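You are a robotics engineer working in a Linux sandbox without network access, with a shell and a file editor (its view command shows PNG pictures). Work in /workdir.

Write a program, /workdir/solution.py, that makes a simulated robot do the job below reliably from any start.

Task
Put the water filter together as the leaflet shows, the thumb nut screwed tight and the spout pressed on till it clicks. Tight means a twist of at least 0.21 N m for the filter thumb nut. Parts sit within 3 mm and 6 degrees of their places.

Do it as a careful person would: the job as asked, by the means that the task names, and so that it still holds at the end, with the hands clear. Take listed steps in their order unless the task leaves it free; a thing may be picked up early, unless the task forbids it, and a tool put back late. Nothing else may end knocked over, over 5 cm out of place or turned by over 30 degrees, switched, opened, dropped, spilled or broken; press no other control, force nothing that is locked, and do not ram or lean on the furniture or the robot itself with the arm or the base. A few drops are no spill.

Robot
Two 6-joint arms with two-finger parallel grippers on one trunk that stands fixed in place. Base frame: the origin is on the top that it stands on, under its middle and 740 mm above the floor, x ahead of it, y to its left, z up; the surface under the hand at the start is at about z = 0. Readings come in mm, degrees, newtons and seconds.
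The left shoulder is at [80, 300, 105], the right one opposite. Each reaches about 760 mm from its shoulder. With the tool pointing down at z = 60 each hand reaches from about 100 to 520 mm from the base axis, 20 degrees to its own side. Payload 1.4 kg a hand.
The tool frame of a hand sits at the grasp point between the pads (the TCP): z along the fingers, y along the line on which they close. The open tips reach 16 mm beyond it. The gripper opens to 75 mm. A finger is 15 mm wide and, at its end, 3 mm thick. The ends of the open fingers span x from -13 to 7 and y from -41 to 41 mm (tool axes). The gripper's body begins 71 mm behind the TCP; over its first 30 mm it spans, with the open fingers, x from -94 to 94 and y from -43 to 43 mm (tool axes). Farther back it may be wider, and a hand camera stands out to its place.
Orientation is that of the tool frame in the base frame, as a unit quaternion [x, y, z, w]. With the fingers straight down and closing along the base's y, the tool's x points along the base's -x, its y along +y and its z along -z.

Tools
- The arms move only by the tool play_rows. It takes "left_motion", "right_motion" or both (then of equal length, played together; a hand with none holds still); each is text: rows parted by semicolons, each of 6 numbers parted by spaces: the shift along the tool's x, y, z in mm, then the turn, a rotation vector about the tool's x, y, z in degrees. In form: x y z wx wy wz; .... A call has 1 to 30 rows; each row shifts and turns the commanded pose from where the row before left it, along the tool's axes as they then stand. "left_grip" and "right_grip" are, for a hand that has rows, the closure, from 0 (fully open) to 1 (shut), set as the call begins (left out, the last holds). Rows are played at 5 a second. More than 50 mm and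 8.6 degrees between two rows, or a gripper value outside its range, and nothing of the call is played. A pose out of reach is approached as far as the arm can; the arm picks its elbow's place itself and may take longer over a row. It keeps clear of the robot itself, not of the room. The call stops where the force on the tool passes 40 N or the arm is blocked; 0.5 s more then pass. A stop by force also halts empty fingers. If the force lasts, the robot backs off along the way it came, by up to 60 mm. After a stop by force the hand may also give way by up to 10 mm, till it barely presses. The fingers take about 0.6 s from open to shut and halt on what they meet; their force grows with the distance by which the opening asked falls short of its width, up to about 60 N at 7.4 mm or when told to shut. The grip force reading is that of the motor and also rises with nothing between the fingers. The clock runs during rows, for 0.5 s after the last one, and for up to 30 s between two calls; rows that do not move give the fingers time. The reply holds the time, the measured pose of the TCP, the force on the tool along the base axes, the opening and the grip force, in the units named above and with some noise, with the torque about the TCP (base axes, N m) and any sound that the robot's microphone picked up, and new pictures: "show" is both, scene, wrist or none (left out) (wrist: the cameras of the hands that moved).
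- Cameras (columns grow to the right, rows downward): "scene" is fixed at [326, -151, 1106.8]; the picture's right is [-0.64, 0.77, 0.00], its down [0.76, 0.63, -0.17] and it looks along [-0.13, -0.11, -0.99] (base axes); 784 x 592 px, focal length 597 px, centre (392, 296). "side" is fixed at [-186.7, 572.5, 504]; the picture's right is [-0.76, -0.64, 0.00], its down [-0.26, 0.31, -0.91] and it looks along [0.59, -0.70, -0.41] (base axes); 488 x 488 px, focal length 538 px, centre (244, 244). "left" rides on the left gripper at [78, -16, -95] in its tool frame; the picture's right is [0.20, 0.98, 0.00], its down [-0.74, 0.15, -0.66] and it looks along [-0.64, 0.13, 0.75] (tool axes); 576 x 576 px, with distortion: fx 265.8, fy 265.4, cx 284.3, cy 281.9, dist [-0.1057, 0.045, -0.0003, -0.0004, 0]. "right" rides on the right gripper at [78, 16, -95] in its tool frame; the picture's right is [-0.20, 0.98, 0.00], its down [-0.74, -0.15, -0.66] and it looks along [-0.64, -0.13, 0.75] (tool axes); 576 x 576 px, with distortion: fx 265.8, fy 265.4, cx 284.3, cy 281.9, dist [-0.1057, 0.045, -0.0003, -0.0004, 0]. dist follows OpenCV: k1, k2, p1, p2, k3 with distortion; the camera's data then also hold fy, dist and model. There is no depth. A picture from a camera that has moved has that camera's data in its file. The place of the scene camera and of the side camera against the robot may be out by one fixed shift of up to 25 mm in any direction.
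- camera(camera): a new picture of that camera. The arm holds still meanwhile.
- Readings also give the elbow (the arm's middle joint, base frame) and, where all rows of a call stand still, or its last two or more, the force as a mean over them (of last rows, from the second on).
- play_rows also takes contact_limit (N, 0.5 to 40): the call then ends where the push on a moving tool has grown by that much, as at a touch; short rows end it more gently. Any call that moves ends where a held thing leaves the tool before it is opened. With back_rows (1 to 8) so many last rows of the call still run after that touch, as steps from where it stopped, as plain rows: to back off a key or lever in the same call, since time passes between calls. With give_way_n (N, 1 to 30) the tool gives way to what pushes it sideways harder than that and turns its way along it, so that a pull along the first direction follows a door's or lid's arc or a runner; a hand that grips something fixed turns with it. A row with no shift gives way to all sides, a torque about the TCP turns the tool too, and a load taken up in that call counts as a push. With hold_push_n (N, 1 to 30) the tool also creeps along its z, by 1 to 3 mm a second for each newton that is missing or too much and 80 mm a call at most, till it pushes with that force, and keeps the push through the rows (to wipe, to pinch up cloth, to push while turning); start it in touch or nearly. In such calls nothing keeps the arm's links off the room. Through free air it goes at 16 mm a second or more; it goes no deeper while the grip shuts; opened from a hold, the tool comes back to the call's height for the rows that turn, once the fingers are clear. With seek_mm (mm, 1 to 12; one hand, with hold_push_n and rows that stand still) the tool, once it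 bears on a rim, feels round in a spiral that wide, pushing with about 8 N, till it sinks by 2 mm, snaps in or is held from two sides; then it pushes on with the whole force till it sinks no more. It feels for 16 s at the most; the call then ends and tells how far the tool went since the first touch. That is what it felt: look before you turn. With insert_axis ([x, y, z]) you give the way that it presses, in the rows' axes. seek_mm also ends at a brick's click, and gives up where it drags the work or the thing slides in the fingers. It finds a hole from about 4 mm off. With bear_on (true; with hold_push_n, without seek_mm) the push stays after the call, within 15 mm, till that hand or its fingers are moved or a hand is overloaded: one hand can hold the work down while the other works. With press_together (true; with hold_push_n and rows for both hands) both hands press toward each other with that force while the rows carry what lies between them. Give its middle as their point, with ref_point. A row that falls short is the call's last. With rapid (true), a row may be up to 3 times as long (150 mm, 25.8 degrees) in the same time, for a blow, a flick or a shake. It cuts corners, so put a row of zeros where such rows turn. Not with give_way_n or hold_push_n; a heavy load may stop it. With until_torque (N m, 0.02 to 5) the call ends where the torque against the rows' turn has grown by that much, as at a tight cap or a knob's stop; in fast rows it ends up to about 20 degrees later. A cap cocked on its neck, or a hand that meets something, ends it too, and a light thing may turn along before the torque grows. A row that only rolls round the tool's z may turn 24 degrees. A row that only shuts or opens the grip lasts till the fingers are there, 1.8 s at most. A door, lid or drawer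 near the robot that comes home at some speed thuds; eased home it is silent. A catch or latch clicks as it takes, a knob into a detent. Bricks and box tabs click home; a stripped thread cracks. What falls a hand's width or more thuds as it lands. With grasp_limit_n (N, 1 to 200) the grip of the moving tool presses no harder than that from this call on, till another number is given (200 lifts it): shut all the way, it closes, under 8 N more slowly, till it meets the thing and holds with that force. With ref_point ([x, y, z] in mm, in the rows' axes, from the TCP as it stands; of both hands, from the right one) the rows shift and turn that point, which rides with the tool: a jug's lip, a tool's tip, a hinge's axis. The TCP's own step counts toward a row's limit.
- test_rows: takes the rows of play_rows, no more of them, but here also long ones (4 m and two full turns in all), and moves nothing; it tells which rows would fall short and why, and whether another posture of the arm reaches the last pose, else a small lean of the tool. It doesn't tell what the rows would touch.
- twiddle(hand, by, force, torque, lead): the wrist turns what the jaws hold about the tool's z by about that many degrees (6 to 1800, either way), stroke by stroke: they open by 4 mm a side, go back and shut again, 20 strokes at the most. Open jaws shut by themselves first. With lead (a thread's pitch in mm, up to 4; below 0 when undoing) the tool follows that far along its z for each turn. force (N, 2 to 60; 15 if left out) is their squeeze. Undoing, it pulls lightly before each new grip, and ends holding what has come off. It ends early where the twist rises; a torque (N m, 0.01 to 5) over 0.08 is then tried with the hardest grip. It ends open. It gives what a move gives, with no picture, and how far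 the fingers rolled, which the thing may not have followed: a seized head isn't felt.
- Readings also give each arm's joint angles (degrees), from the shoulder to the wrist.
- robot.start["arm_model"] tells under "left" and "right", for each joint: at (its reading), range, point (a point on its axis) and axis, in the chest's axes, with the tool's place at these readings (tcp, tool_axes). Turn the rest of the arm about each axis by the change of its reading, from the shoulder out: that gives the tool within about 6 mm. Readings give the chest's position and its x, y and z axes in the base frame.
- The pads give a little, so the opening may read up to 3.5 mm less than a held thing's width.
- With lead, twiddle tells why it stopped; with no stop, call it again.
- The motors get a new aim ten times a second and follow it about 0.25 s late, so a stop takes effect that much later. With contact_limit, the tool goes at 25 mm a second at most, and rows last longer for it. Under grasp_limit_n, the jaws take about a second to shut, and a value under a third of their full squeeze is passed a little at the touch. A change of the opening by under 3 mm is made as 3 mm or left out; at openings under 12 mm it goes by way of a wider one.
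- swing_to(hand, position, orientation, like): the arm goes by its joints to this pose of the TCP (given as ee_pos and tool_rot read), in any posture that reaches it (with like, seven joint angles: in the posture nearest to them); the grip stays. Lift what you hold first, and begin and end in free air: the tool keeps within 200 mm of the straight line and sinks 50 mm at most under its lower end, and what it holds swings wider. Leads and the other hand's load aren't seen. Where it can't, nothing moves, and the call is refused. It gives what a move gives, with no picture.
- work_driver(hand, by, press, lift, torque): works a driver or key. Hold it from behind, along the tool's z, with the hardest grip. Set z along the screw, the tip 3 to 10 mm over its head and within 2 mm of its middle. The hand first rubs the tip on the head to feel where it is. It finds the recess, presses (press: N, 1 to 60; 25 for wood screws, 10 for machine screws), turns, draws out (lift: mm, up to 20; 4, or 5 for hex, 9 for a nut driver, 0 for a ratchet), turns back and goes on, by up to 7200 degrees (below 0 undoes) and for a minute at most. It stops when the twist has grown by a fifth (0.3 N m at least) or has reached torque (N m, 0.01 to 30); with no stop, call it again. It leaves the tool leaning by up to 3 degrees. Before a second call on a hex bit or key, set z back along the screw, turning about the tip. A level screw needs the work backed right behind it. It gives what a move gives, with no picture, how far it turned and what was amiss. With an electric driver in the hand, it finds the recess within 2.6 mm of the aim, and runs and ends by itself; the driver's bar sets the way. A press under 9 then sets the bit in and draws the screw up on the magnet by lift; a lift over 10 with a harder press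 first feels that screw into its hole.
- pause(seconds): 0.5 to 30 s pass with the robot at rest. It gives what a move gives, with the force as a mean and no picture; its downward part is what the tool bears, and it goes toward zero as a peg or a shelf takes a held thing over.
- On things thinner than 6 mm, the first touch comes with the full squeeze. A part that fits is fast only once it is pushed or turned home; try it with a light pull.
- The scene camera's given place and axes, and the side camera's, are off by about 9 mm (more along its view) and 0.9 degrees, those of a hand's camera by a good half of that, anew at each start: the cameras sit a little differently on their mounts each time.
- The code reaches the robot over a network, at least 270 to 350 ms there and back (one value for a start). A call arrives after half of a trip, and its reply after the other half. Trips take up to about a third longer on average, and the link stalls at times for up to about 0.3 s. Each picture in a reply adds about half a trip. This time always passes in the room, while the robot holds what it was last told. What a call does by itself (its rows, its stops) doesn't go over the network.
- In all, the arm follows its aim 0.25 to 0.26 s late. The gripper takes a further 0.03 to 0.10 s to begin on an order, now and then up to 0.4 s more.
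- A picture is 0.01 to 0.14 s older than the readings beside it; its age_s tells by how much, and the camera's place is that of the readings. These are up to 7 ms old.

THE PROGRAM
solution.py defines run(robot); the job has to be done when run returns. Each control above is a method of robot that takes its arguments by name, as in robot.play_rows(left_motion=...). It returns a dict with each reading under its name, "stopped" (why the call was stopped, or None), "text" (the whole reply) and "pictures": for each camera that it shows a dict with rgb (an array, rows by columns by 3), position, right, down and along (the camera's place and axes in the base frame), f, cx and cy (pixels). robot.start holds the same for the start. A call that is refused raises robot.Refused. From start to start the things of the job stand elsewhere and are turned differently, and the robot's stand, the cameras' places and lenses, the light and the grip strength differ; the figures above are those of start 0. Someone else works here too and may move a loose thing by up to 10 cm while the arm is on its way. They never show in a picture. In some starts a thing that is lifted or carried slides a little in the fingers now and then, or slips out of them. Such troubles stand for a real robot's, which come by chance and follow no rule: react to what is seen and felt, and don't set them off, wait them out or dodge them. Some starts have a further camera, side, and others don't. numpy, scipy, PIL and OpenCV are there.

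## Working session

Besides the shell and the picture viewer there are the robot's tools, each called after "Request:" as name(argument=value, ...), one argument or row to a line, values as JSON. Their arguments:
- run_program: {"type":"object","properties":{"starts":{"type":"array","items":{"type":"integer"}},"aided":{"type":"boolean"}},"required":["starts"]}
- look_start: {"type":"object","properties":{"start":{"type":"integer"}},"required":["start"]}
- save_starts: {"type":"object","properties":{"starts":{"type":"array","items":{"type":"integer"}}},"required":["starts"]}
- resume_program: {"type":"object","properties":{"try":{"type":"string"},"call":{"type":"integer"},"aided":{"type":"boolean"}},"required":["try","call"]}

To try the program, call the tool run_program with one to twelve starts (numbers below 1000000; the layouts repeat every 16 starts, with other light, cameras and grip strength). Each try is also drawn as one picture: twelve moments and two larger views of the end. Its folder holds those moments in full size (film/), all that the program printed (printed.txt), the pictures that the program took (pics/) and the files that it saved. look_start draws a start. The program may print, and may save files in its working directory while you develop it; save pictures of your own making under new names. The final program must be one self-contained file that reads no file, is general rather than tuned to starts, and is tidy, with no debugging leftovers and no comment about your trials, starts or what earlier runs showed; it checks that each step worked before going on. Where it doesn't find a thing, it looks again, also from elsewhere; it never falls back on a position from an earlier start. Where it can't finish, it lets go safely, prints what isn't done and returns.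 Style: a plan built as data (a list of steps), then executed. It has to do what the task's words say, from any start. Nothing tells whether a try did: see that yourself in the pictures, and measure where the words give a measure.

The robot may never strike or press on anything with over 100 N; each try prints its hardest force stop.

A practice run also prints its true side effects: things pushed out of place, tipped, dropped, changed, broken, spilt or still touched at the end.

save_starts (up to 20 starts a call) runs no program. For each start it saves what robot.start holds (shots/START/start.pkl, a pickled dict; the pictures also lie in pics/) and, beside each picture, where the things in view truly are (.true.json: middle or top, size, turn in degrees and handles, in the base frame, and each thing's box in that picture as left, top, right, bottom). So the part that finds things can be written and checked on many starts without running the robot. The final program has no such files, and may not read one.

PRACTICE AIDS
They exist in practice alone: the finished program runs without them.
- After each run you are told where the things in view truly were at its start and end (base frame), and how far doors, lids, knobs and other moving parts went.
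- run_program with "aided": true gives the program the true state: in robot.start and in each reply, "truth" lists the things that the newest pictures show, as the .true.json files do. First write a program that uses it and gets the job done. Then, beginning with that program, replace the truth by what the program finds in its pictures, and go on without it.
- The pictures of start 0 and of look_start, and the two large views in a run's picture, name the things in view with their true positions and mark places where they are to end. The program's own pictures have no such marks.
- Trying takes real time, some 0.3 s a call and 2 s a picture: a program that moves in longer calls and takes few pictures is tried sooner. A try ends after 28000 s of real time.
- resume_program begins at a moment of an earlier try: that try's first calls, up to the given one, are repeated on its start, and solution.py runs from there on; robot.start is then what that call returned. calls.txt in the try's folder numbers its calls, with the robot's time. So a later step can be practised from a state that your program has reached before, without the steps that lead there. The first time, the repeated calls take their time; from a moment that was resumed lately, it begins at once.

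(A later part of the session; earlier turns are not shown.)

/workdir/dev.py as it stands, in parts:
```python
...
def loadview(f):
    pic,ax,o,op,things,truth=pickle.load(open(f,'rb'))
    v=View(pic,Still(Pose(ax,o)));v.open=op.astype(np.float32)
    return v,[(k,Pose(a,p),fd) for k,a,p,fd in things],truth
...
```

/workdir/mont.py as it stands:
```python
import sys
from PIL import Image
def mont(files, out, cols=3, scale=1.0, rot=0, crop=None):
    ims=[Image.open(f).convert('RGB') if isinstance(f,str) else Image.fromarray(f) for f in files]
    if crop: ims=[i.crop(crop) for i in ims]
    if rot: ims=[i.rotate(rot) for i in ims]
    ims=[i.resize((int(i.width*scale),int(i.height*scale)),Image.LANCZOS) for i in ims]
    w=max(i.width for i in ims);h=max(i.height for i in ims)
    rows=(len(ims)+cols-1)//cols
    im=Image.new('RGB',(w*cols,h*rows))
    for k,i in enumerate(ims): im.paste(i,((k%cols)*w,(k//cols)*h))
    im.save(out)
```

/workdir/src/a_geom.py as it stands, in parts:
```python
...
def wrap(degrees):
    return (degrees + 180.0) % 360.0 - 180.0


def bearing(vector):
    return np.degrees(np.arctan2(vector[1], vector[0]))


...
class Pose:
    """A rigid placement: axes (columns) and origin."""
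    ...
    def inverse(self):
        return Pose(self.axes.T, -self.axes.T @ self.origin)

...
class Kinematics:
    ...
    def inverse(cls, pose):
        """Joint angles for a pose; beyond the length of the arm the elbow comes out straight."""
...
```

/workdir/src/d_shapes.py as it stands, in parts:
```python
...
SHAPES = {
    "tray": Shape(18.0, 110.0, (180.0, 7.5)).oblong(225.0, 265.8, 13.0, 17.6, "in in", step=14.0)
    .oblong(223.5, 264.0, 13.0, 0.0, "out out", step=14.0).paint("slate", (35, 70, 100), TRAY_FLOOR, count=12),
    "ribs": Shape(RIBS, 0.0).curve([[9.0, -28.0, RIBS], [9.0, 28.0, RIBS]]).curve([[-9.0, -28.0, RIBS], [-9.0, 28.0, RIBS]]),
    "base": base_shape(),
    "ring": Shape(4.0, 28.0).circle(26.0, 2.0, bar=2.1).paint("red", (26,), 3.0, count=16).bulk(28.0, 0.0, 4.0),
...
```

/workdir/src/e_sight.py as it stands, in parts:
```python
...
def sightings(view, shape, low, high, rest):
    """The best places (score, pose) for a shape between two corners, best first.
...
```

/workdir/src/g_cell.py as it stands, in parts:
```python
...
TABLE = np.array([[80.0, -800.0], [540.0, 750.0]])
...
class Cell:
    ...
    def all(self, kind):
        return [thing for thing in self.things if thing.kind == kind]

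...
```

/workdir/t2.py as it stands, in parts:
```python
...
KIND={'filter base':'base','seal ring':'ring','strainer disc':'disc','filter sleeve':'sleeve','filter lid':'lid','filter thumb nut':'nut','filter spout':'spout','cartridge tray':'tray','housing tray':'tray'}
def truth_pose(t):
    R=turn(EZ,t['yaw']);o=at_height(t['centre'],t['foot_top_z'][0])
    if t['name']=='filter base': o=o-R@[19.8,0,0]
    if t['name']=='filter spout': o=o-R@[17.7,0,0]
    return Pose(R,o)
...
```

Request:
run_program(
  starts=[1,2,3,4,6,7,11,15],
  aided=true,
)

```text
start 1: the program ran to its end; ended at 76 s after 23 calls; force stops 0; side effects: none; picture: runs/022_start1/film.png
truly, at the start (base frame, mm): filter base middle [333.0, -204.0, 82.0], turned 96.0 degrees; seal ring middle [234.0, 175.0, 15.0], turned -82.0 degrees; strainer disc middle [260.0, -422.0, 17.0], turned -90.0 degrees; carbon cartridge middle [380.0, -490.0, 21.0], turned -90.0 degrees; strainer disc middle [260.0, -490.0, 17.0], turned -90.0 degrees; resin cartridge middle [380.0, -558.0, 21.0], turned -90.0 degrees; strainer disc middle [260.0, -558.0, 17.0], turned -90.0 degrees; mineral cartridge middle [380.0, -422.0, 21.0], turned -90.0 degrees; filter sleeve middle [392.0, 197.0, 64.0], turned -82.0 degrees; filter lid middle [315.0, 131.0, 14.0], turned -82.0 degrees; filter thumb nut middle [249.0, 66.0, 16.0], turned -82.0 degrees; filter spout middle [385.0, 80.0, 66.0], turned -172.0 degrees; small washing tub middle [315.0, -730.0, 45.0], turned -90.0 degrees; small yellow t-shirt middle [326.0, -738.0, 36.0], its own corners (two of the hem, then the upper outer ends) [[301.0, -786.0, 5.0], [309.0, -718.0, 5.0], [294.0, -654.0, 5.0], [367.0, -783.0, 5.0]], the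 middle of its top edge [344.0, -678.0, 40.0], 19% lying open; housing tray middle [315.0, 131.0, 10.0], turned -82.0 degrees; cartridge tray middle [330.0, -490.0, 9.0], turned -90.0 degrees
truly, at the end (base frame, mm): filter base middle [333.0, -204.0, 82.0], turned 96.0 degrees; seal ring middle [234.0, 175.0, 15.0], turned -82.0 degrees; strainer disc middle [260.0, -422.0, 17.0], turned -90.0 degrees; carbon cartridge middle [380.0, -490.0, 21.0], turned -90.0 degrees; strainer disc middle [260.0, -490.0, 17.0], turned -90.0 degrees; resin cartridge middle [380.0, -558.0, 21.0], turned -90.0 degrees; strainer disc middle [260.0, -558.0, 17.0], turned -90.0 degrees; mineral cartridge middle [380.0, -422.0, 21.0], turned -90.0 degrees; filter sleeve middle [392.0, 197.0, 64.0], turned -82.0 degrees; filter lid middle [315.0, 131.0, 14.0], turned -82.0 degrees; filter thumb nut middle [249.0, 66.0, 16.0], turned -82.0 degrees; filter spout middle [385.0, 80.0, 66.0], turned -172.0 degrees; cartridge tray middle [330.0, -490.0, 9.0], turned -90.0 degrees; housing tray middle [315.0, 131.0, 10.0], turned -82.0 degrees; small washing tub middle [315.0, -730.0, 45.0], turned -90.0 degrees; small yellow t-shirt middle [326.0, -738.0, 36.0], its own corners (two of the hem, then the upper outer ends) [[301.0, -786.0, 5.0], [309.0, -718.0, 5.0], [294.0, -654.0, 5.0], [367.0, -783.0, 5.0]], the middle of its top edge [344.0, -678.0, 40.0], 19% lying open
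   spotted tray 0.91 [327.4 131.2   0. ]
   spotted tray 0.90 [ 338.2 -486.7    0. ]
   spotted base 0.76 [ 345.5 -220.5   -0. ]
   spotted ring 0.95 [244.8 177.2  13. ]
   spotted resin cartridge 0.93 [ 389.5 -554.8    6. ]
   spotted lid 0.98 [325.5 133.2   6. ]
   spotted mineral cartridge 0.89 [ 388.8 -417.1    6. ]
   spotted disc 0.71 [ 269.8 -485.5   13. ]
   spotted disc 0.71 [ 269.7 -417.9   13. ]
   spotted disc 0.67 [ 269.2 -553.6   13. ]
   spotted carbon cartridge 0.85 [ 388.9 -486.1    6. ]
   spotted nut 0.74 [259.   69.1   6. ]
['spout', 'sleeve']
   est-true tra[-0.6 -5.1 -0.3] tra[-2.9 -3.   0.2] bas[-0.6 -3.3  0.1] rin[-0.2 -4.2  0.2] res[-1.6 -3.  -0.1] lid[ 0.1 -4.1 -0. ] min[-1.8 -2.4  0.2] dis[-1.3 -2.6  0.1] dis[-1.  -2.5 -0.1] dis[-1.4 -2.8 -0.2] car[-1.4 -2.9 -0. ] nut[-0.3 -3.9 -0.1]
saved s1 at call 23

start 2: the program ran to its end; ended at 76 s after 23 calls; force stops 0; side effects: none; picture: runs/022_start2/film.png
truly, at the start (base frame, mm): filter base middle [298.0, -250.0, 82.0], turned -25.0 degrees; seal ring middle [212.0, 147.0, 15.0], turned -89.0 degrees; strainer disc middle [260.0, -422.0, 17.0], turned -90.0 degrees; carbon cartridge middle [380.0, -490.0, 21.0], turned -90.0 degrees; strainer disc middle [260.0, -490.0, 17.0], turned -90.0 degrees; resin cartridge middle [380.0, -558.0, 21.0], turned -90.0 degrees; strainer disc middle [260.0, -558.0, 17.0], turned -90.0 degrees; mineral cartridge middle [380.0, -422.0, 21.0], turned -90.0 degrees; filter sleeve middle [372.0, 149.0, 64.0], turned -89.0 degrees; filter lid middle [288.0, 93.0, 14.0], turned -89.0 degrees; filter thumb nut middle [214.0, 38.0, 16.0], turned -89.0 degrees; filter spout middle [351.0, 34.0, 66.0], turned -179.0 degrees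; small washing tub middle [305.0, -745.0, 45.0], turned -84.0 degrees; small yellow t-shirt middle [318.0, -749.0, 35.0], its own corners (two of the hem, then the upper outer ends) [[297.0, -802.0, 5.0], [299.0, -732.0, 5.0], [278.0, -666.0, 5.0], [362.0, -792.0, 5.0]], the middle of its top edge [332.0, -686.0, 35.0], 20% lying open; cartridge tray middle [330.0, -490.0, 9.0], turned -90.0 degrees; housing tray middle [288.0, 93.0, 10.0], turned -89.0 degrees
truly, at the end (base frame, mm): filter base middle [298.0, -250.0, 82.0], turned -25.0 degrees; seal ring middle [212.0, 147.0, 15.0], turned -89.0 degrees; strainer disc middle [260.0, -422.0, 17.0], turned -90.0 degrees; carbon cartridge middle [380.0, -490.0, 21.0], turned -90.0 degrees; strainer disc middle [260.0, -490.0, 17.0], turned -90.0 degrees; resin cartridge middle [380.0, -558.0, 21.0], turned -90.0 degrees; strainer disc middle [260.0, -558.0, 17.0], turned -90.0 degrees; mineral cartridge middle [380.0, -422.0, 21.0], turned -90.0 degrees; filter sleeve middle [372.0, 149.0, 64.0], turned -89.0 degrees; filter lid middle [288.0, 93.0, 14.0], turned -89.0 degrees; filter thumb nut middle [214.0, 38.0, 16.0], turned -89.0 degrees; filter spout middle [351.0, 34.0, 66.0], turned -179.0 degrees; cartridge tray middle [330.0, -490.0, 9.0], turned -90.0 degrees; housing tray middle [288.0, 93.0, 10.0], turned -89.0 degrees; small washing tub middle [305.0, -745.0, 45.0], turned -84.0 degrees; small yellow t-shirt middle [318.0, -749.0, 35.0], its own corners (two of the hem, then the upper outer ends) [[297.0, -802.0, 5.0], [299.0, -732.0, 5.0], [278.0, -666.0, 5.0], [362.0, -792.0, 5.0]], the middle of its top edge [332.0, -686.0, 35.0], 20% lying open
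   spotted tray 0.83 [ 329.  -480.3    0. ]
   spotted tray 0.94 [287.7 102.2  -0. ]
   spotted base 0.77 [ 278.3 -230.5   -0. ]
   spotted ring 0.95 [213.  156.8  13. ]
   spotted resin cartridge 0.93 [ 377.5 -546.2    6. ]
   spotted lid 0.97 [287.1 103.1   6. ]
   spotted mineral cartridge 0.90 [ 376.8 -409.5    6. ]
   spotted disc 0.70 [ 258.  -476.9   13. ]
   spotted disc 0.70 [ 258.3 -410.2   13. ]
   spotted disc 0.67 [ 257.4 -545.5   13. ]
   spotted carbon cartridge 0.84 [ 377. -478.    6.]
   spotted nut 0.79 [213.3  47.9   6. ]
['spout', 'sleeve']
   est-true tra[-1.7  3.1  0.7] tra[0.2 1.9 0.3] bas[-1.   1.8 -0.2] rin[0.5 2.1 0.2] res[-1.3  2.9 -0.2] lid[ 0.1  2.  -0.3] min[-1.2  2.6  0. ] dis[-0.6  2.6 -0.1] dis[-0.5  2.4 -0.1] dis[-0.7  2.8  0.1] car[-0.8  2.5 -0.1] nut[-0.4  1.2 -0.2]
saved s1 at call 23

start 3: the program ran to its end; ended at 71 s after 24 calls; force stops 0; side effects: none; picture: runs/022_start3/film.png
truly, at the start (base frame, mm): filter base middle [326.0, 80.0, 82.0], turned 178.0 degrees; seal ring middle [206.0, 420.0, 15.0], turned -76.0 degrees; strainer disc middle [260.0, -172.0, 17.0], turned -90.0 degrees; carbon cartridge middle [380.0, -240.0, 21.0], turned -90.0 degrees; strainer disc middle [260.0, -240.0, 17.0], turned -90.0 degrees; resin cartridge middle [380.0, -308.0, 21.0], turned -90.0 degrees; strainer disc middle [260.0, -308.0, 17.0], turned -90.0 degrees; mineral cartridge middle [380.0, -172.0, 21.0], turned -90.0 degrees; filter sleeve middle [361.0, 457.0, 64.0], turned -76.0 degrees; filter lid middle [291.0, 384.0, 14.0], turned -76.0 degrees; filter thumb nut middle [231.0, 313.0, 16.0], turned -76.0 degrees; filter spout middle [366.0, 340.0, 66.0], turned -166.0 degrees; cartridge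 tray middle [330.0, -240.0, 9.0], turned -90.0 degrees; housing tray middle [291.0, 384.0, 10.0], turned -76.0 degrees; filter leaflet middle [569.0, 158.0, 133.0], turned -90.0 degrees; small yellow t-shirt middle [326.0, -488.0, 36.0], its own corners (two of the hem, then the upper outer ends) [[301.0, -536.0, 5.0], [309.0, -468.0, 5.0], [294.0, -404.0, 5.0], [367.0, -533.0, 5.0]], the middle of its top edge [344.0, -428.0, 40.0], 19% lying open
truly, at the end (base frame, mm): filter base middle [326.0, 80.0, 82.0], turned 178.0 degrees; seal ring middle [206.0, 420.0, 15.0], turned -76.0 degrees; strainer disc middle [260.0, -172.0, 17.0], turned -90.0 degrees; carbon cartridge middle [380.0, -240.0, 21.0], turned -90.0 degrees; strainer disc middle [260.0, -240.0, 17.0], turned -90.0 degrees; resin cartridge middle [380.0, -308.0, 21.0], turned -90.0 degrees; strainer disc middle [260.0, -308.0, 17.0], turned -90.0 degrees; mineral cartridge middle [380.0, -172.0, 21.0], turned -90.0 degrees; filter sleeve middle [361.0, 457.0, 64.0], turned -76.0 degrees; filter lid middle [291.0, 384.0, 14.0], turned -76.0 degrees; filter thumb nut middle [231.0, 313.0, 16.0], turned -76.0 degrees; filter spout middle [366.0, 340.0, 66.0], turned -166.0 degrees; housing tray middle [291.0, 384.0, 10.0], turned -76.0 degrees; small yellow t-shirt middle [326.0, -488.0, 36.0], its own corners (two of the hem, then the upper outer ends) [[301.0, -536.0, 5.0], [309.0, -468.0, 5.0], [294.0, -404.0, 5.0], [367.0, -533.0, 5.0]], the middle of its top edge [344.0, -428.0, 40.0], 19% lying open; cartridge tray middle [330.0, -240.0, 9.0], turned -90.0 degrees; small washing tub middle [315.0, -480.0, 45.0], turned -90.0 degrees
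   spotted tray 0.92 [ 320.7 -241.2   -0. ]
   spotted tray 0.82 [279.3 377.4  -0. ]
   spotted base 0.85 [334.8  74.9  -0. ]
   spotted resin cartridge 0.96 [ 369.6 -313.2    6. ]
   spotted lid 0.77 [279.2 379.8   6. ]
   spotted mineral cartridge 0.95 [ 368.8 -175.7    6. ]
   spotted disc 0.86 [ 248.5 -176.3   13. ]
   spotted disc 0.83 [ 249.  -244.7   13. ]
   spotted disc 0.79 [ 249.1 -313.2   13. ]
   spotted carbon cartridge 0.79 [ 369.8 -244.7    6. ]
   spotted nut 0.69 [218.2 308.9   6. ]
['ring', 'spout', 'sleeve']
   spotted ring 0.93 [192.8 416.3  13. ]
   est-true tra[ 5.4 -6.2 -0. ] tra[ 6.5 -5.1  0.1] bas[ 6.5 -6.  -0.1] res[ 5.1 -6.6  0.2] lid[ 7.2 -5.  -0.1] min[ 5.  -6.   0.1] dis[ 5.  -5.7  0. ] dis[ 4.8 -6.  -0. ] dis[ 4.5 -6.2 -0. ] car[ 5.4 -6.2  0. ] nut[ 6.6 -5.2 -0.1] rin[ 6.7 -4.1 -0. ]
saved s1 at call 24

start 4: the program ran to its end; ended at 83 s after 29 calls; force stops 0; side effects: none; picture: runs/022_start4/film.png
truly, at the start (base frame, mm): filter base middle [285.0, -258.0, 82.0], turned -4.0 degrees; seal ring middle [138.0, 109.0, 15.0], turned -73.0 degrees; strainer disc middle [210.0, -472.0, 17.0], turned -90.0 degrees; carbon cartridge middle [330.0, -540.0, 21.0], turned -90.0 degrees; strainer disc middle [210.0, -540.0, 17.0], turned -90.0 degrees; resin cartridge middle [330.0, -608.0, 21.0], turned -90.0 degrees; strainer disc middle [210.0, -608.0, 17.0], turned -90.0 degrees; mineral cartridge middle [330.0, -472.0, 21.0], turned -90.0 degrees; filter sleeve middle [291.0, 156.0, 64.0], turned -73.0 degrees; filter lid middle [225.0, 79.0, 14.0], turned -73.0 degrees; filter thumb nut middle [170.0, 4.0, 16.0], turned -73.0 degrees; filter spout middle [303.0, 40.0, 66.0], turned -163.0 degrees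; filter leaflet middle [535.0, -339.0, 133.0], turned -88.0 degrees; housing tray middle [225.0, 79.0, 10.0], turned -73.0 degrees; cartridge tray middle [280.0, -540.0, 9.0], turned -90.0 degrees
truly, at the end (base frame, mm): filter base middle [285.0, -258.0, 82.0], turned -4.0 degrees; seal ring middle [138.0, 109.0, 15.0], turned -73.0 degrees; strainer disc middle [210.0, -472.0, 17.0], turned -90.0 degrees; carbon cartridge middle [330.0, -540.0, 21.0], turned -90.0 degrees; strainer disc middle [210.0, -540.0, 17.0], turned -90.0 degrees; resin cartridge middle [330.0, -608.0, 21.0], turned -90.0 degrees; strainer disc middle [210.0, -608.0, 17.0], turned -90.0 degrees; mineral cartridge middle [330.0, -472.0, 21.0], turned -90.0 degrees; filter sleeve middle [291.0, 156.0, 64.0], turned -73.0 degrees; filter lid middle [225.0, 79.0, 14.0], turned -73.0 degrees; filter thumb nut middle [170.0, 4.0, 16.0], turned -73.0 degrees; filter spout middle [303.0, 40.0, 66.0], turned -163.0 degrees; housing tray middle [225.0, 79.0, 10.0], turned -73.0 degrees; cartridge tray middle [280.0, -540.0, 9.0], turned -90.0 degrees; filter leaflet middle [535.0, -339.0, 133.0], turned -88.0 degrees; orange flannel middle [-20.0, 652.0, 234.0], its own corners [[-24.0, 789.0, 144.0], [-30.0, 525.0, 144.0], [-19.0, 525.0, 149.0], [-11.0, 782.0, 149.0]], 8% lying open
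   spotted tray 0.89 [254.8  81.8  -0. ]
   spotted tray 0.62 [ 296.8 -524.4    0. ]
   spotted base 0.73 [ 281.3 -246.2   -0. ]
   spotted ring 0.95 [156.7 121.4  13. ]
   spotted resin cartridge 0.93 [ 344.5 -597.1    6. ]
   spotted lid 0.97 [243.7  90.2   6. ]
   spotted disc 0.75 [ 224.6 -528.2   13. ]
   spotted disc 0.71 [ 224.1 -596.1   13. ]
   spotted carbon cartridge 0.47 [ 344.7 -529.4    6. ]
   spotted nut 0.73 [187.4  14.9   6. ]
['mineral cartridge', 'disc', 'spout', 'sleeve']
   spotted mineral cartridge 0.88 [ 330.6 -470.     6. ]
  ! 18 play_rows ['row 10 (row 10: the arm would meet the other arm; short by 22.0 mm and 1.0 degrees)']
   spotted disc 0.81 [ 211.7 -472.2   13. ]
   est-true tra[2.2 2.7 0.1] tra[-0.7  0.7  0.1] bas[ 0.4  1.7 -0.2] rin[0.9 3.5 0.4] res[ 0.9  0.3 -0.1] lid[1.9 2.4 0. ] dis[1.  0.7 0.1] dis[0.8 0.8 0. ] car[ 0.8  0.  -0.2] nut[ 1.1  3.  -0.4] min[ 0.4  0.6 -0.1] dis[1.2 0.4 0. ]
saved s1 at call 29

start 6: the program ran to its end; ended at 75 s after 23 calls; force stops 0; side effects: none; picture: runs/022_start6/film.png
truly, at the start (base frame, mm): filter base middle [347.0, -240.0, 82.0], turned -119.0 degrees; seal ring middle [197.0, 116.0, 15.0], turned -74.0 degrees; strainer disc middle [260.0, -472.0, 17.0], turned -90.0 degrees; carbon cartridge middle [380.0, -540.0, 21.0], turned -90.0 degrees; strainer disc middle [260.0, -540.0, 17.0], turned -90.0 degrees; resin cartridge middle [380.0, -608.0, 21.0], turned -90.0 degrees; strainer disc middle [260.0, -608.0, 17.0], turned -90.0 degrees; mineral cartridge middle [380.0, -472.0, 21.0], turned -90.0 degrees; filter sleeve middle [351.0, 161.0, 64.0], turned -74.0 degrees; filter lid middle [285.0, 84.0, 14.0], turned -74.0 degrees; filter thumb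 nut middle [228.0, 10.0, 16.0], turned -74.0 degrees; filter spout middle [362.0, 44.0, 66.0], turned -164.0 degrees; cartridge tray middle [330.0, -540.0, 9.0], turned -90.0 degrees; housing tray middle [285.0, 84.0, 10.0], turned -74.0 degrees; small washing tub middle [315.0, -780.0, 45.0], turned -90.0 degrees; small yellow t-shirt middle [326.0, -788.0, 36.0], its own corners (two of the hem, then the upper outer ends) [[301.0, -836.0, 5.0], [309.0, -768.0, 5.0], [294.0, -704.0, 5.0], [367.0, -833.0, 5.0]], the middle of its top edge [344.0, -728.0, 40.0], 19% lying open
truly, at the end (base frame, mm): filter base middle [324.0, -167.0, 82.0], turned -132.0 degrees; seal ring middle [197.0, 116.0, 15.0], turned -74.0 degrees; strainer disc middle [260.0, -472.0, 17.0], turned -90.0 degrees; carbon cartridge middle [380.0, -540.0, 21.0], turned -90.0 degrees; strainer disc middle [260.0, -540.0, 17.0], turned -90.0 degrees; resin cartridge middle [380.0, -608.0, 21.0], turned -90.0 degrees; strainer disc middle [260.0, -608.0, 17.0], turned -90.0 degrees; mineral cartridge middle [380.0, -472.0, 21.0], turned -90.0 degrees; filter sleeve middle [351.0, 161.0, 64.0], turned -74.0 degrees; filter lid middle [285.0, 84.0, 14.0], turned -74.0 degrees; filter thumb nut middle [228.0, 10.0, 16.0], turned -74.0 degrees; filter spout middle [362.0, 44.0, 66.0], turned -164.0 degrees; cartridge tray middle [330.0, -540.0, 9.0], turned -90.0 degrees; housing tray middle [285.0, 84.0, 10.0], turned -74.0 degrees; orange flannel middle [30.0, 652.0, 234.0], its own corners [[26.0, 789.0, 144.0], [20.0, 525.0, 144.0], [31.0, 525.0, 149.0], [39.0, 782.0, 149.0]], 8% lying open; small washing tub middle [315.0, -780.0, 45.0], turned -90.0 degrees
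   spotted tray 0.95 [262.9  84.3  -0. ]
   spotted tray 0.88 [ 316.1 -538.3   -0. ]
   spotted base 0.84 [ 342.6 -222.1   -0. ]
   spotted ring 0.91 [179.2 114.5  13. ]
   spotted resin cartridge 0.91 [ 369.6 -606.     6. ]
   spotted lid 0.97 [267.6  83.4   6. ]
   spotted mineral cartridge 0.92 [ 368.2 -469.8    6. ]
   spotted disc 0.65 [ 249.3 -539.1   13. ]
   spotted disc 0.63 [ 248.9 -471.8   13. ]
   spotted disc 0.61 [ 250.5 -606.4   13. ]
   spotted carbon cartridge 0.73 [ 368.3 -538.5    6. ]
   spotted nut 0.70 [210.7   8.9   6. ]
['spout', 'sleeve']
   est-true tra[ 0.4  0.3 -0.2] tra[-0.5  2.1  0.3] bas[ 19.1 -68.4   0.3] rin[0.7 0.7 0.1] res[-0.2  1.9 -0. ] lid[-0.2  1.1 -0.2] min[-0.8  2.5  0. ] dis[-0.2  2.2  0. ] dis[-0.1  2.2  0.1] dis[ 0.1  2.1 -0.3] car[-0.2  2.  -0.1] nut[ 0.3  1.2 -0.1]
saved s1 at call 23

start 7: the program ran to its end; ended at 74 s after 24 calls; force stops 0; side effects: none; picture: runs/022_start7/film.png
truly, at the start (base frame, mm): filter base middle [266.0, 103.0, 82.0], turned 78.0 degrees; seal ring middle [243.0, 445.0, 15.0], turned -96.0 degrees; strainer disc middle [260.0, -172.0, 17.0], turned -90.0 degrees; carbon cartridge middle [380.0, -240.0, 21.0], turned -90.0 degrees; strainer disc middle [260.0, -240.0, 17.0], turned -90.0 degrees; resin cartridge middle [380.0, -308.0, 21.0], turned -90.0 degrees; strainer disc middle [260.0, -308.0, 17.0], turned -90.0 degrees; mineral cartridge middle [380.0, -172.0, 21.0], turned -90.0 degrees; filter sleeve middle [402.0, 427.0, 64.0], turned -96.0 degrees; filter lid middle [311.0, 382.0, 14.0], turned -96.0 degrees; filter thumb nut middle [230.0, 335.0, 16.0], turned -96.0 degrees; filter spout middle [366.0, 315.0, 66.0], turned 174.0 degrees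; cartridge tray middle [330.0, -240.0, 9.0], turned -90.0 degrees; housing tray middle [311.0, 382.0, 10.0], turned -96.0 degrees; small yellow t-shirt middle [326.0, -488.0, 36.0], its own corners (two of the hem, then the upper outer ends) [[301.0, -536.0, 5.0], [309.0, -468.0, 5.0], [294.0, -404.0, 5.0], [367.0, -533.0, 5.0]], the middle of its top edge [344.0, -428.0, 40.0], 19% lying open; small washing tub middle [315.0, -480.0, 45.0], turned -90.0 degrees
truly, at the end (base frame, mm): filter base middle [266.0, 103.0, 82.0], turned 78.0 degrees; seal ring middle [243.0, 445.0, 15.0], turned -96.0 degrees; strainer disc middle [260.0, -172.0, 17.0], turned -90.0 degrees; carbon cartridge middle [380.0, -240.0, 21.0], turned -90.0 degrees; strainer disc middle [260.0, -240.0, 17.0], turned -90.0 degrees; resin cartridge middle [380.0, -308.0, 21.0], turned -90.0 degrees; strainer disc middle [260.0, -308.0, 17.0], turned -90.0 degrees; mineral cartridge middle [380.0, -172.0, 21.0], turned -90.0 degrees; filter sleeve middle [402.0, 427.0, 64.0], turned -96.0 degrees; filter lid middle [311.0, 382.0, 14.0], turned -96.0 degrees; filter thumb nut middle [230.0, 335.0, 16.0], turned -96.0 degrees; filter spout middle [366.0, 315.0, 66.0], turned 174.0 degrees; housing tray middle [311.0, 382.0, 10.0], turned -96.0 degrees; cartridge tray middle [330.0, -240.0, 9.0], turned -90.0 degrees; small yellow t-shirt middle [326.0, -488.0, 36.0], its own corners (two of the hem, then the upper outer ends) [[301.0, -536.0, 5.0], [309.0, -468.0, 5.0], [294.0, -404.0, 5.0], [367.0, -533.0, 5.0]], the middle of its top edge [344.0, -428.0, 40.0], 19% lying open; small washing tub middle [315.0, -480.0, 45.0], turned -90.0 degrees
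   spotted tray 0.89 [293.3 352.    0. ]
   spotted tray 0.87 [ 315.8 -276.1   -0. ]
   spotted base 0.75 [247.4  49.7   0. ]
   spotted resin cartridge 0.94 [ 371.5 -346.4    6. ]
   spotted lid 0.95 [293.6 347.9   6. ]
   spotted mineral cartridge 0.94 [ 369.6 -207.2    6. ]
   spotted disc 0.87 [ 247.7 -208.    13. ]
   spotted disc 0.84 [ 248.7 -276.8   13. ]
   spotted disc 0.83 [ 249.4 -346.    13. ]
   spotted carbon cartridge 0.80 [ 369.6 -276.     6. ]
   spotted nut 0.76 [212.5 301.8   6. ]
['ring', 'spout', 'sleeve']
   spotted ring 0.94 [223.3 411.   13. ]
   est-true tra[ 0.3 -3.9  0.3] tra[-5.5 -6.7  0.3] bas[-1.9 -4.8 -0. ] res[-4.8 -7.4 -0.1] lid[ 0.2 -4.4 -0.3] min[-3.9 -6.8 -0.2] dis[-4.1 -6.   0.1] dis[-4.6 -6.4  0. ] dis[-5.2 -6.6  0.1] car[-4.2 -7.2 -0.2] nut[-0.1 -2.9 -0.1] rin[ 0.4 -3.1  0.1]
saved s1 at call 24

start 11: the program ran to its end; ended at 63 s after 21 calls; force stops 0; side effects: none; picture: runs/022_start11/film.png
truly, at the start (base frame, mm): filter base middle [382.0, -215.0, 82.0], turned 82.0 degrees; seal ring middle [217.0, 241.0, 15.0], turned -101.0 degrees; strainer disc middle [260.0, -372.0, 17.0], turned -90.0 degrees; carbon cartridge middle [380.0, -440.0, 21.0], turned -90.0 degrees; strainer disc middle [260.0, -440.0, 17.0], turned -90.0 degrees; resin cartridge middle [380.0, -508.0, 21.0], turned -90.0 degrees; strainer disc middle [260.0, -508.0, 17.0], turned -90.0 degrees; mineral cartridge middle [380.0, -372.0, 21.0], turned -90.0 degrees; filter sleeve middle [374.0, 211.0, 64.0], turned -101.0 degrees; filter lid middle [280.0, 173.0, 14.0], turned -101.0 degrees; filter thumb nut middle [196.0, 133.0, 16.0], turned -101.0 degrees; filter spout middle [330.0, 102.0, 66.0], turned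 169.0 degrees; housing tray middle [280.0, 173.0, 10.0], turned -101.0 degrees; cartridge tray middle [330.0, -440.0, 9.0], turned -90.0 degrees; filter leaflet middle [597.0, -111.0, 133.0], turned -90.0 degrees; small washing tub middle [315.0, -680.0, 45.0], turned -90.0 degrees
truly, at the end (base frame, mm): filter base middle [382.0, -215.0, 82.0], turned 82.0 degrees; seal ring middle [217.0, 241.0, 15.0], turned -101.0 degrees; strainer disc middle [260.0, -372.0, 17.0], turned -90.0 degrees; carbon cartridge middle [380.0, -440.0, 21.0], turned -90.0 degrees; strainer disc middle [260.0, -440.0, 17.0], turned -90.0 degrees; resin cartridge middle [380.0, -508.0, 21.0], turned -90.0 degrees; strainer disc middle [260.0, -508.0, 17.0], turned -90.0 degrees; mineral cartridge middle [380.0, -372.0, 21.0], turned -90.0 degrees; filter sleeve middle [374.0, 211.0, 64.0], turned -101.0 degrees; filter lid middle [280.0, 173.0, 14.0], turned -101.0 degrees; filter thumb nut middle [196.0, 133.0, 16.0], turned -101.0 degrees; filter spout middle [330.0, 102.0, 66.0], turned 169.0 degrees; cartridge tray middle [330.0, -440.0, 9.0], turned -90.0 degrees; housing tray middle [280.0, 173.0, 10.0], turned -101.0 degrees; small washing tub middle [315.0, -680.0, 45.0], turned -90.0 degrees; small yellow t-shirt middle [326.0, -688.0, 36.0], its own corners (two of the hem, then the upper outer ends) [[301.0, -736.0, 5.0], [309.0, -668.0, 5.0], [294.0, -604.0, 5.0], [367.0, -733.0, 5.0]], the middle of its top edge [344.0, -628.0, 40.0], 19% lying open
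   spotted tray 0.88 [240.3 142.3   0. ]
   spotted tray 0.83 [ 289.4 -462.5    0. ]
   spotted base 0.79 [ 338.3 -257.7    0. ]
   spotted ring 0.92 [176.6 217.3  13. ]
   spotted resin cartridge 0.94 [ 337.6 -530.6    6. ]
   spotted lid 0.93 [239.9 149.7   6. ]
   spotted mineral cartridge 0.92 [ 338.2 -393.2    6. ]
   spotted disc 0.79 [ 216.7 -462.1   13. ]
   spotted disc 0.76 [ 216.7 -530.8   13. ]
   spotted disc 0.69 [ 216.7 -393.9   13. ]
   spotted carbon cartridge 0.69 [ 338.2 -461.7    6. ]
   spotted nut 0.75 [155.3 111.1   6. ]
['spout', 'sleeve']
   est-true tra[ -5.8 -16.9   0.1] tra[ -7.3 -12.3  -0.4] bas[ -6.3 -12.9   0.1] rin[ -1.1 -11.7  -0.2] res[ -7.3 -13.5  -0. ] lid[ -3.  -14.4   0.1] min[ -7.5 -12.3   0.1] dis[ -7.7 -12.6   0. ] dis[ -8.  -12.9  -0. ] dis[ -7.6 -12.3   0.3] car[ -7.1 -13.1  -0.1] nut[ -3.6 -13.1   0.1]
saved s1 at call 21

start 15: the program ran to its end; ended at 66 s after 23 calls; force stops 0; side effects: none; picture: runs/022_start15/film.png
truly, at the start (base frame, mm): filter base middle [356.0, 71.0, 82.0], turned 15.0 degrees; seal ring middle [191.0, 411.0, 15.0], turned -90.0 degrees; strainer disc middle [260.0, -172.0, 17.0], turned -90.0 degrees; carbon cartridge middle [380.0, -240.0, 21.0], turned -90.0 degrees; strainer disc middle [260.0, -240.0, 17.0], turned -90.0 degrees; resin cartridge middle [380.0, -308.0, 21.0], turned -90.0 degrees; strainer disc middle [260.0, -308.0, 17.0], turned -90.0 degrees; mineral cartridge middle [380.0, -172.0, 21.0], turned -90.0 degrees; filter sleeve middle [351.0, 411.0, 64.0], turned -90.0 degrees; filter lid middle [267.0, 356.0, 14.0], turned -90.0 degrees; filter thumb nut middle [192.0, 301.0, 16.0], turned -90.0 degrees; filter spout middle [329.0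, 296.0, 66.0], turned -180.0 degrees; cartridge tray middle [330.0, -240.0, 9.0], turned -90.0 degrees; housing tray middle [267.0, 356.0, 10.0], turned -90.0 degrees; small yellow t-shirt middle [326.0, -488.0, 36.0], its own corners (two of the hem, then the upper outer ends) [[301.0, -536.0, 5.0], [309.0, -468.0, 5.0], [294.0, -404.0, 5.0], [367.0, -533.0, 5.0]], the middle of its top edge [344.0, -428.0, 40.0], 19% lying open; small washing tub middle [315.0, -480.0, 45.0], turned -90.0 degrees
truly, at the end (base frame, mm): filter base middle [356.0, 71.0, 82.0], turned 15.0 degrees; seal ring middle [191.0, 411.0, 15.0], turned -90.0 degrees; strainer disc middle [260.0, -172.0, 17.0], turned -90.0 degrees; carbon cartridge middle [380.0, -240.0, 21.0], turned -90.0 degrees; strainer disc middle [260.0, -240.0, 17.0], turned -90.0 degrees; resin cartridge middle [380.0, -308.0, 21.0], turned -90.0 degrees; strainer disc middle [260.0, -308.0, 17.0], turned -90.0 degrees; mineral cartridge middle [380.0, -172.0, 21.0], turned -90.0 degrees; filter sleeve middle [351.0, 411.0, 64.0], turned -90.0 degrees; filter lid middle [267.0, 356.0, 14.0], turned -90.0 degrees; filter thumb nut middle [192.0, 301.0, 16.0], turned -90.0 degrees; filter spout middle [329.0, 296.0, 66.0], turned -180.0 degrees; housing tray middle [267.0, 356.0, 10.0], turned -90.0 degrees; small yellow t-shirt middle [326.0, -488.0, 36.0], its own corners (two of the hem, then the upper outer ends) [[301.0, -536.0, 5.0], [309.0, -468.0, 5.0], [294.0, -404.0, 5.0], [367.0, -533.0, 5.0]], the middle of its top edge [344.0, -428.0, 40.0], 19% lying open; small washing tub middle [315.0, -480.0, 45.0], turned -90.0 degrees; cartridge tray middle [330.0, -240.0, 9.0], turned -90.0 degrees
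   spotted tray 0.86 [ 312.5 -211.1   -0. ]
   spotted tray 0.52 [258.3 391.4  -0. ]
   spotted base 0.75 [324.8  98.4   0. ]
   spotted ring 0.71 [178.8 449.   13. ]
   spotted resin cartridge 0.93 [ 365.7 -275.7    6. ]
   spotted lid 0.60 [ 371.1 -141.     6. ]
   spotted disc 0.76 [ 245.7 -138.6   13. ]
   spotted disc 0.73 [ 245.2 -206.8   13. ]
   spotted disc 0.70 [ 244.7 -274.2   13. ]
   spotted carbon cartridge 0.77 [ 366.4 -208.1    6. ]
['mineral cartridge', 'nut', 'spout', 'sleeve']
   spotted nut 0.67 [179.4 337.5   6. ]
   est-true tra[-2.1  4.6  0.3] tra[-2.5  7.9  0.3] bas[-0.9  5.4 -0.1] rin[-3.5  8.7 -0.2] res[-0.1  4.6  0.1] lid[ 117.9 -524.4   -0. ] dis[-0.5  4.7 -0. ] dis[-0.3  4.3 -0.1] dis[-0.1  4.1  0. ] car[-0.   4.8 -0.3] nut[-3.   6.7 -0.2]
saved s1 at call 23
```

```bash
cd /workdir && cat > t4.py <<'E'
from dev import *
from t2 import truth_pose,KIND
import time
def cases(pat):
  for f in sorted(glob.glob(pat)):
    v,T,tr=loadview(f);TT={KIND.get(t['name'],t['name']):truth_pose(t) for t in tr if 'foot_top_z' in t}
    nut=[p for k,p,fd in T if k=='nut' and fd]
    if not nut or 'sleeve' not in TT or np.linalg.norm(v.eye.origin-nut[0].origin)>400: continue
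    off=nut[0].origin-TT['nut'].origin;off[2]=0
    yield f,v,T,{k:Pose(p.axes,p.origin+off) for k,p in TT.items()}
def search(v,T,TT,kind):
    trays=[p for k,p,_ in T if k=='tray']
    def rest(o):
        ok=np.any([np.all(np.abs(p.inverse()(o)[:,:2])<[100,120],1) for p in trays],0)
        for k,p,_ in T:
            if k not in('tray','sleeve','spout'): ok&=np.linalg.norm((o-p.origin)[:,:2],axis=1)>.85*(SHAPES[k].radius+SHAPES[kind].radius)
        return (o+[0,0,6])[ok]
    return sightings(v,SHAPES[kind],TABLE[0],TABLE[1],rest)
if __name__=='__main__':
  for f,v,T,TT in cases('runs/022_*/v*.pkl'):
    out=[];t0=time.time()
    for kind in sys.argv[1:]:
        F=search(v,T,TT,kind);q=TT[kind]
        ok=[np.linalg.norm(p.origin-q.origin)<9 and (kind!='spout' or abs(wrap(bearing(p.axes[:,0])-bearing(q.axes[:,0])))<15) for _,p in F]
        near=[np.linalg.norm(p.origin-q.origin)<9 for _,p in F]
        out.append('%s %2d/%2d/%2d'%(kind,100*max([s for (s,_),o in zip(F,ok) if o] or [0]),100*max([s for (s,_),o,n in zip(F,ok,near) if n and not o] or [0]),100*max([s for (s,_),n in zip(F,near) if not n] or [0])))
    print(f[9:-4],*out,'%.1fs'%(time.time()-t0))
E
python3 t4.py sleeve spout
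```

```text
start1/v001 sleeve 38/ 0/34 spout 62/61/45 0.5s
start1/v002 sleeve 32/ 0/27 spout  0/ 0/60 0.5s
start1/v003 sleeve 22/ 0/28 spout 57/48/42 0.5s
start11/v001 sleeve  0/ 0/24 spout  0/48/41 0.5s
start11/v002 sleeve  0/ 0/30 spout  0/38/44 0.5s
start2/v005 sleeve 39/ 0/37 spout 54/39/43 0.5s
start2/v006 sleeve 38/ 0/31 spout  0/46/50 0.5s
start2/v007 sleeve 38/ 0/31 spout 61/49/47 0.5s
start4/v002 sleeve 35/ 0/22 spout 64/51/46 0.5s
start4/v004 sleeve 25/ 0/29 spout 33/32/25 0.5s
start4/v005 sleeve 30/ 0/31 spout 62/52/46 0.5s
start4/v006 sleeve 30/ 0/28 spout 55/ 0/54 0.5s
start4/v007 sleeve 38/ 0/28 spout 63/49/53 0.5s
start6/v001 sleeve 37/ 0/35 spout 59/52/56 0.5s
start6/v002 sleeve 37/ 0/24 spout 51/37/60 0.5s
start6/v003 sleeve  0/ 0/28 spout 64/48/55 0.5s
start7/v003 sleeve 33/ 0/32 spout 55/35/38 0.5s
start7/v004 sleeve 36/ 0/26 spout 54/50/51 0.5s
```

```bash
cd /workdir && ls runs/022_start11 runs/022_start3 | tr '\n' ' '; python3 - <<'E'
from mont import mont
import glob
fs=sorted(glob.glob('runs/022_start11/o*_l.jpg'))[:3]+sorted(glob.glob('runs/022_start3/o*_l.jpg'))[:3]
mont(fs,'v/a.png',cols=3,scale=.56)
E
```

```text
runs/022_start11: calls.txt film film.png joints.pkl o000_s.jpg o001_l.jpg o002_l.jpg o003_l.jpg o004_r.jpg o005_r.jpg o006_r.jpg o007_r.jpg pics printed.txt s1.pkl solution.py v001.pkl v002.pkl v003.pkl v004.pkl v005.pkl v006.pkl v007.pkl  runs/022_start3: calls.txt film film.png joints.pkl o000_s.jpg o001_s.jpg o002_l.jpg o003_r.jpg o004_r.jpg o005_r.jpg o006_r.jpg o007_l.jpg o008_l.jpg o009_l.jpg pics printed.txt s1.pkl solution.py v002.pkl v003.pkl v004.pkl v005.pkl v006.pkl v007.pkl v008.pkl v009.pkl 
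```

View /workdir/v/a.png

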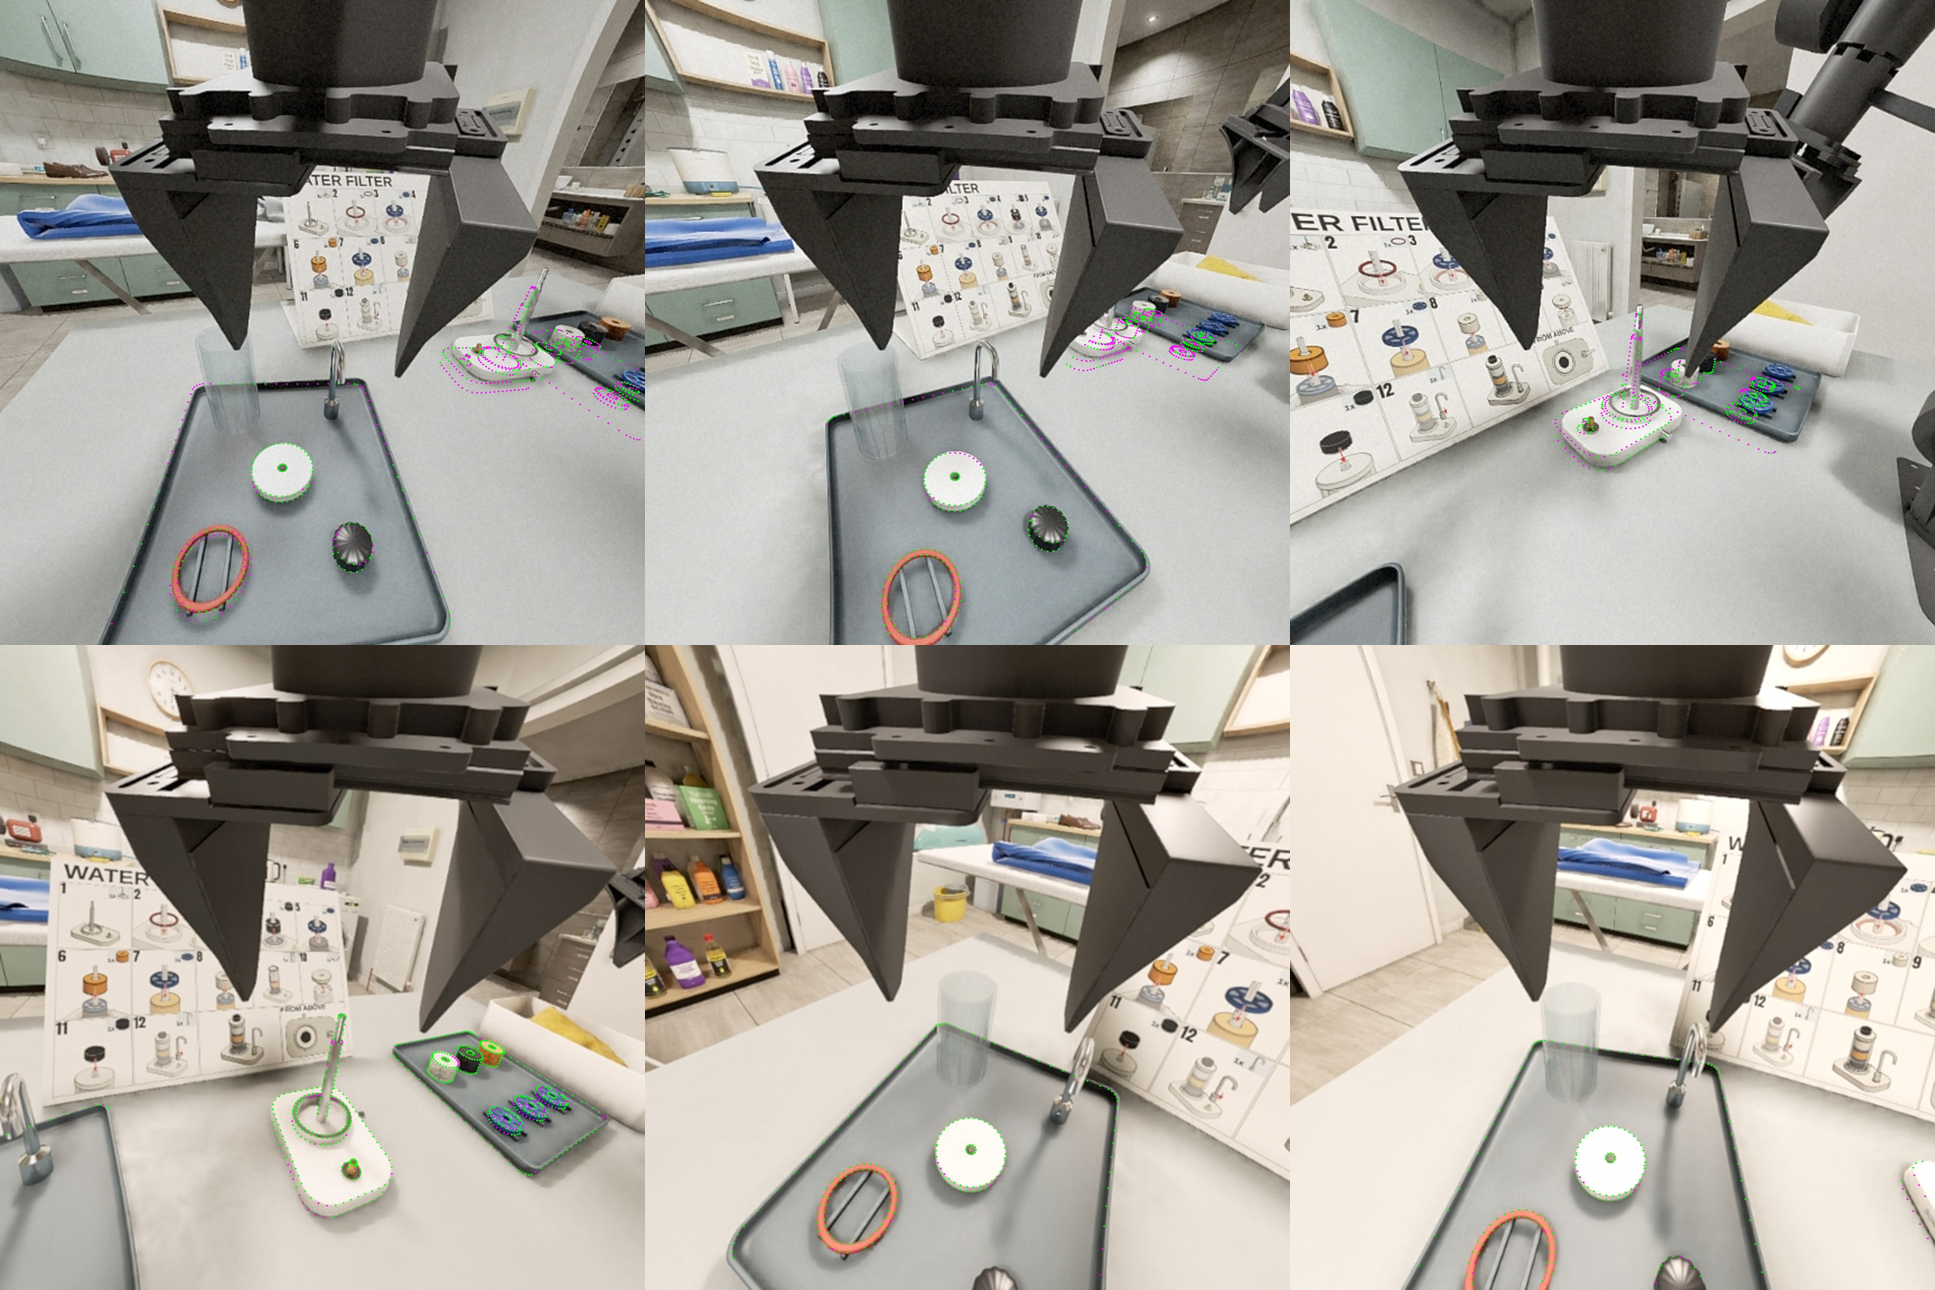

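```bash
cd /workdir && ls runs/022_start11/pics | tr '\n' ' '; cat runs/022_start11/pics/007_left.json 2>/dev/null| tr -d ' \n' | head -c 600; echo; cut -c1-110 runs/022_start11/calls.txt | head -12
```

```text
000_left.json 000_left.png 000_right.json 000_right.png 000_scene.json 000_scene.png 000_side.json 000_side.png 007_scene.json 007_scene.png 010_left.json 010_left.png 012_left.json 012_left.png 015_left.json 015_left.png 020_right.json 020_right.png 023_right.json 023_right.png 026_right.json 026_right.png 029_right.json 029_right.png 
1 3.1 s play_rows
2 6.5 s play_rows
3 9.5 s play_rows
4 12.9 s play_rows
5 13.2 s camera
6 21.3 s play_rows
7 22.3 s play_rows
8 26.2 s play_rows
9 27.2 s play_rows
10 31.8 s play_rows
11 32.7 s play_rows
12 38.3 s play_rows
```

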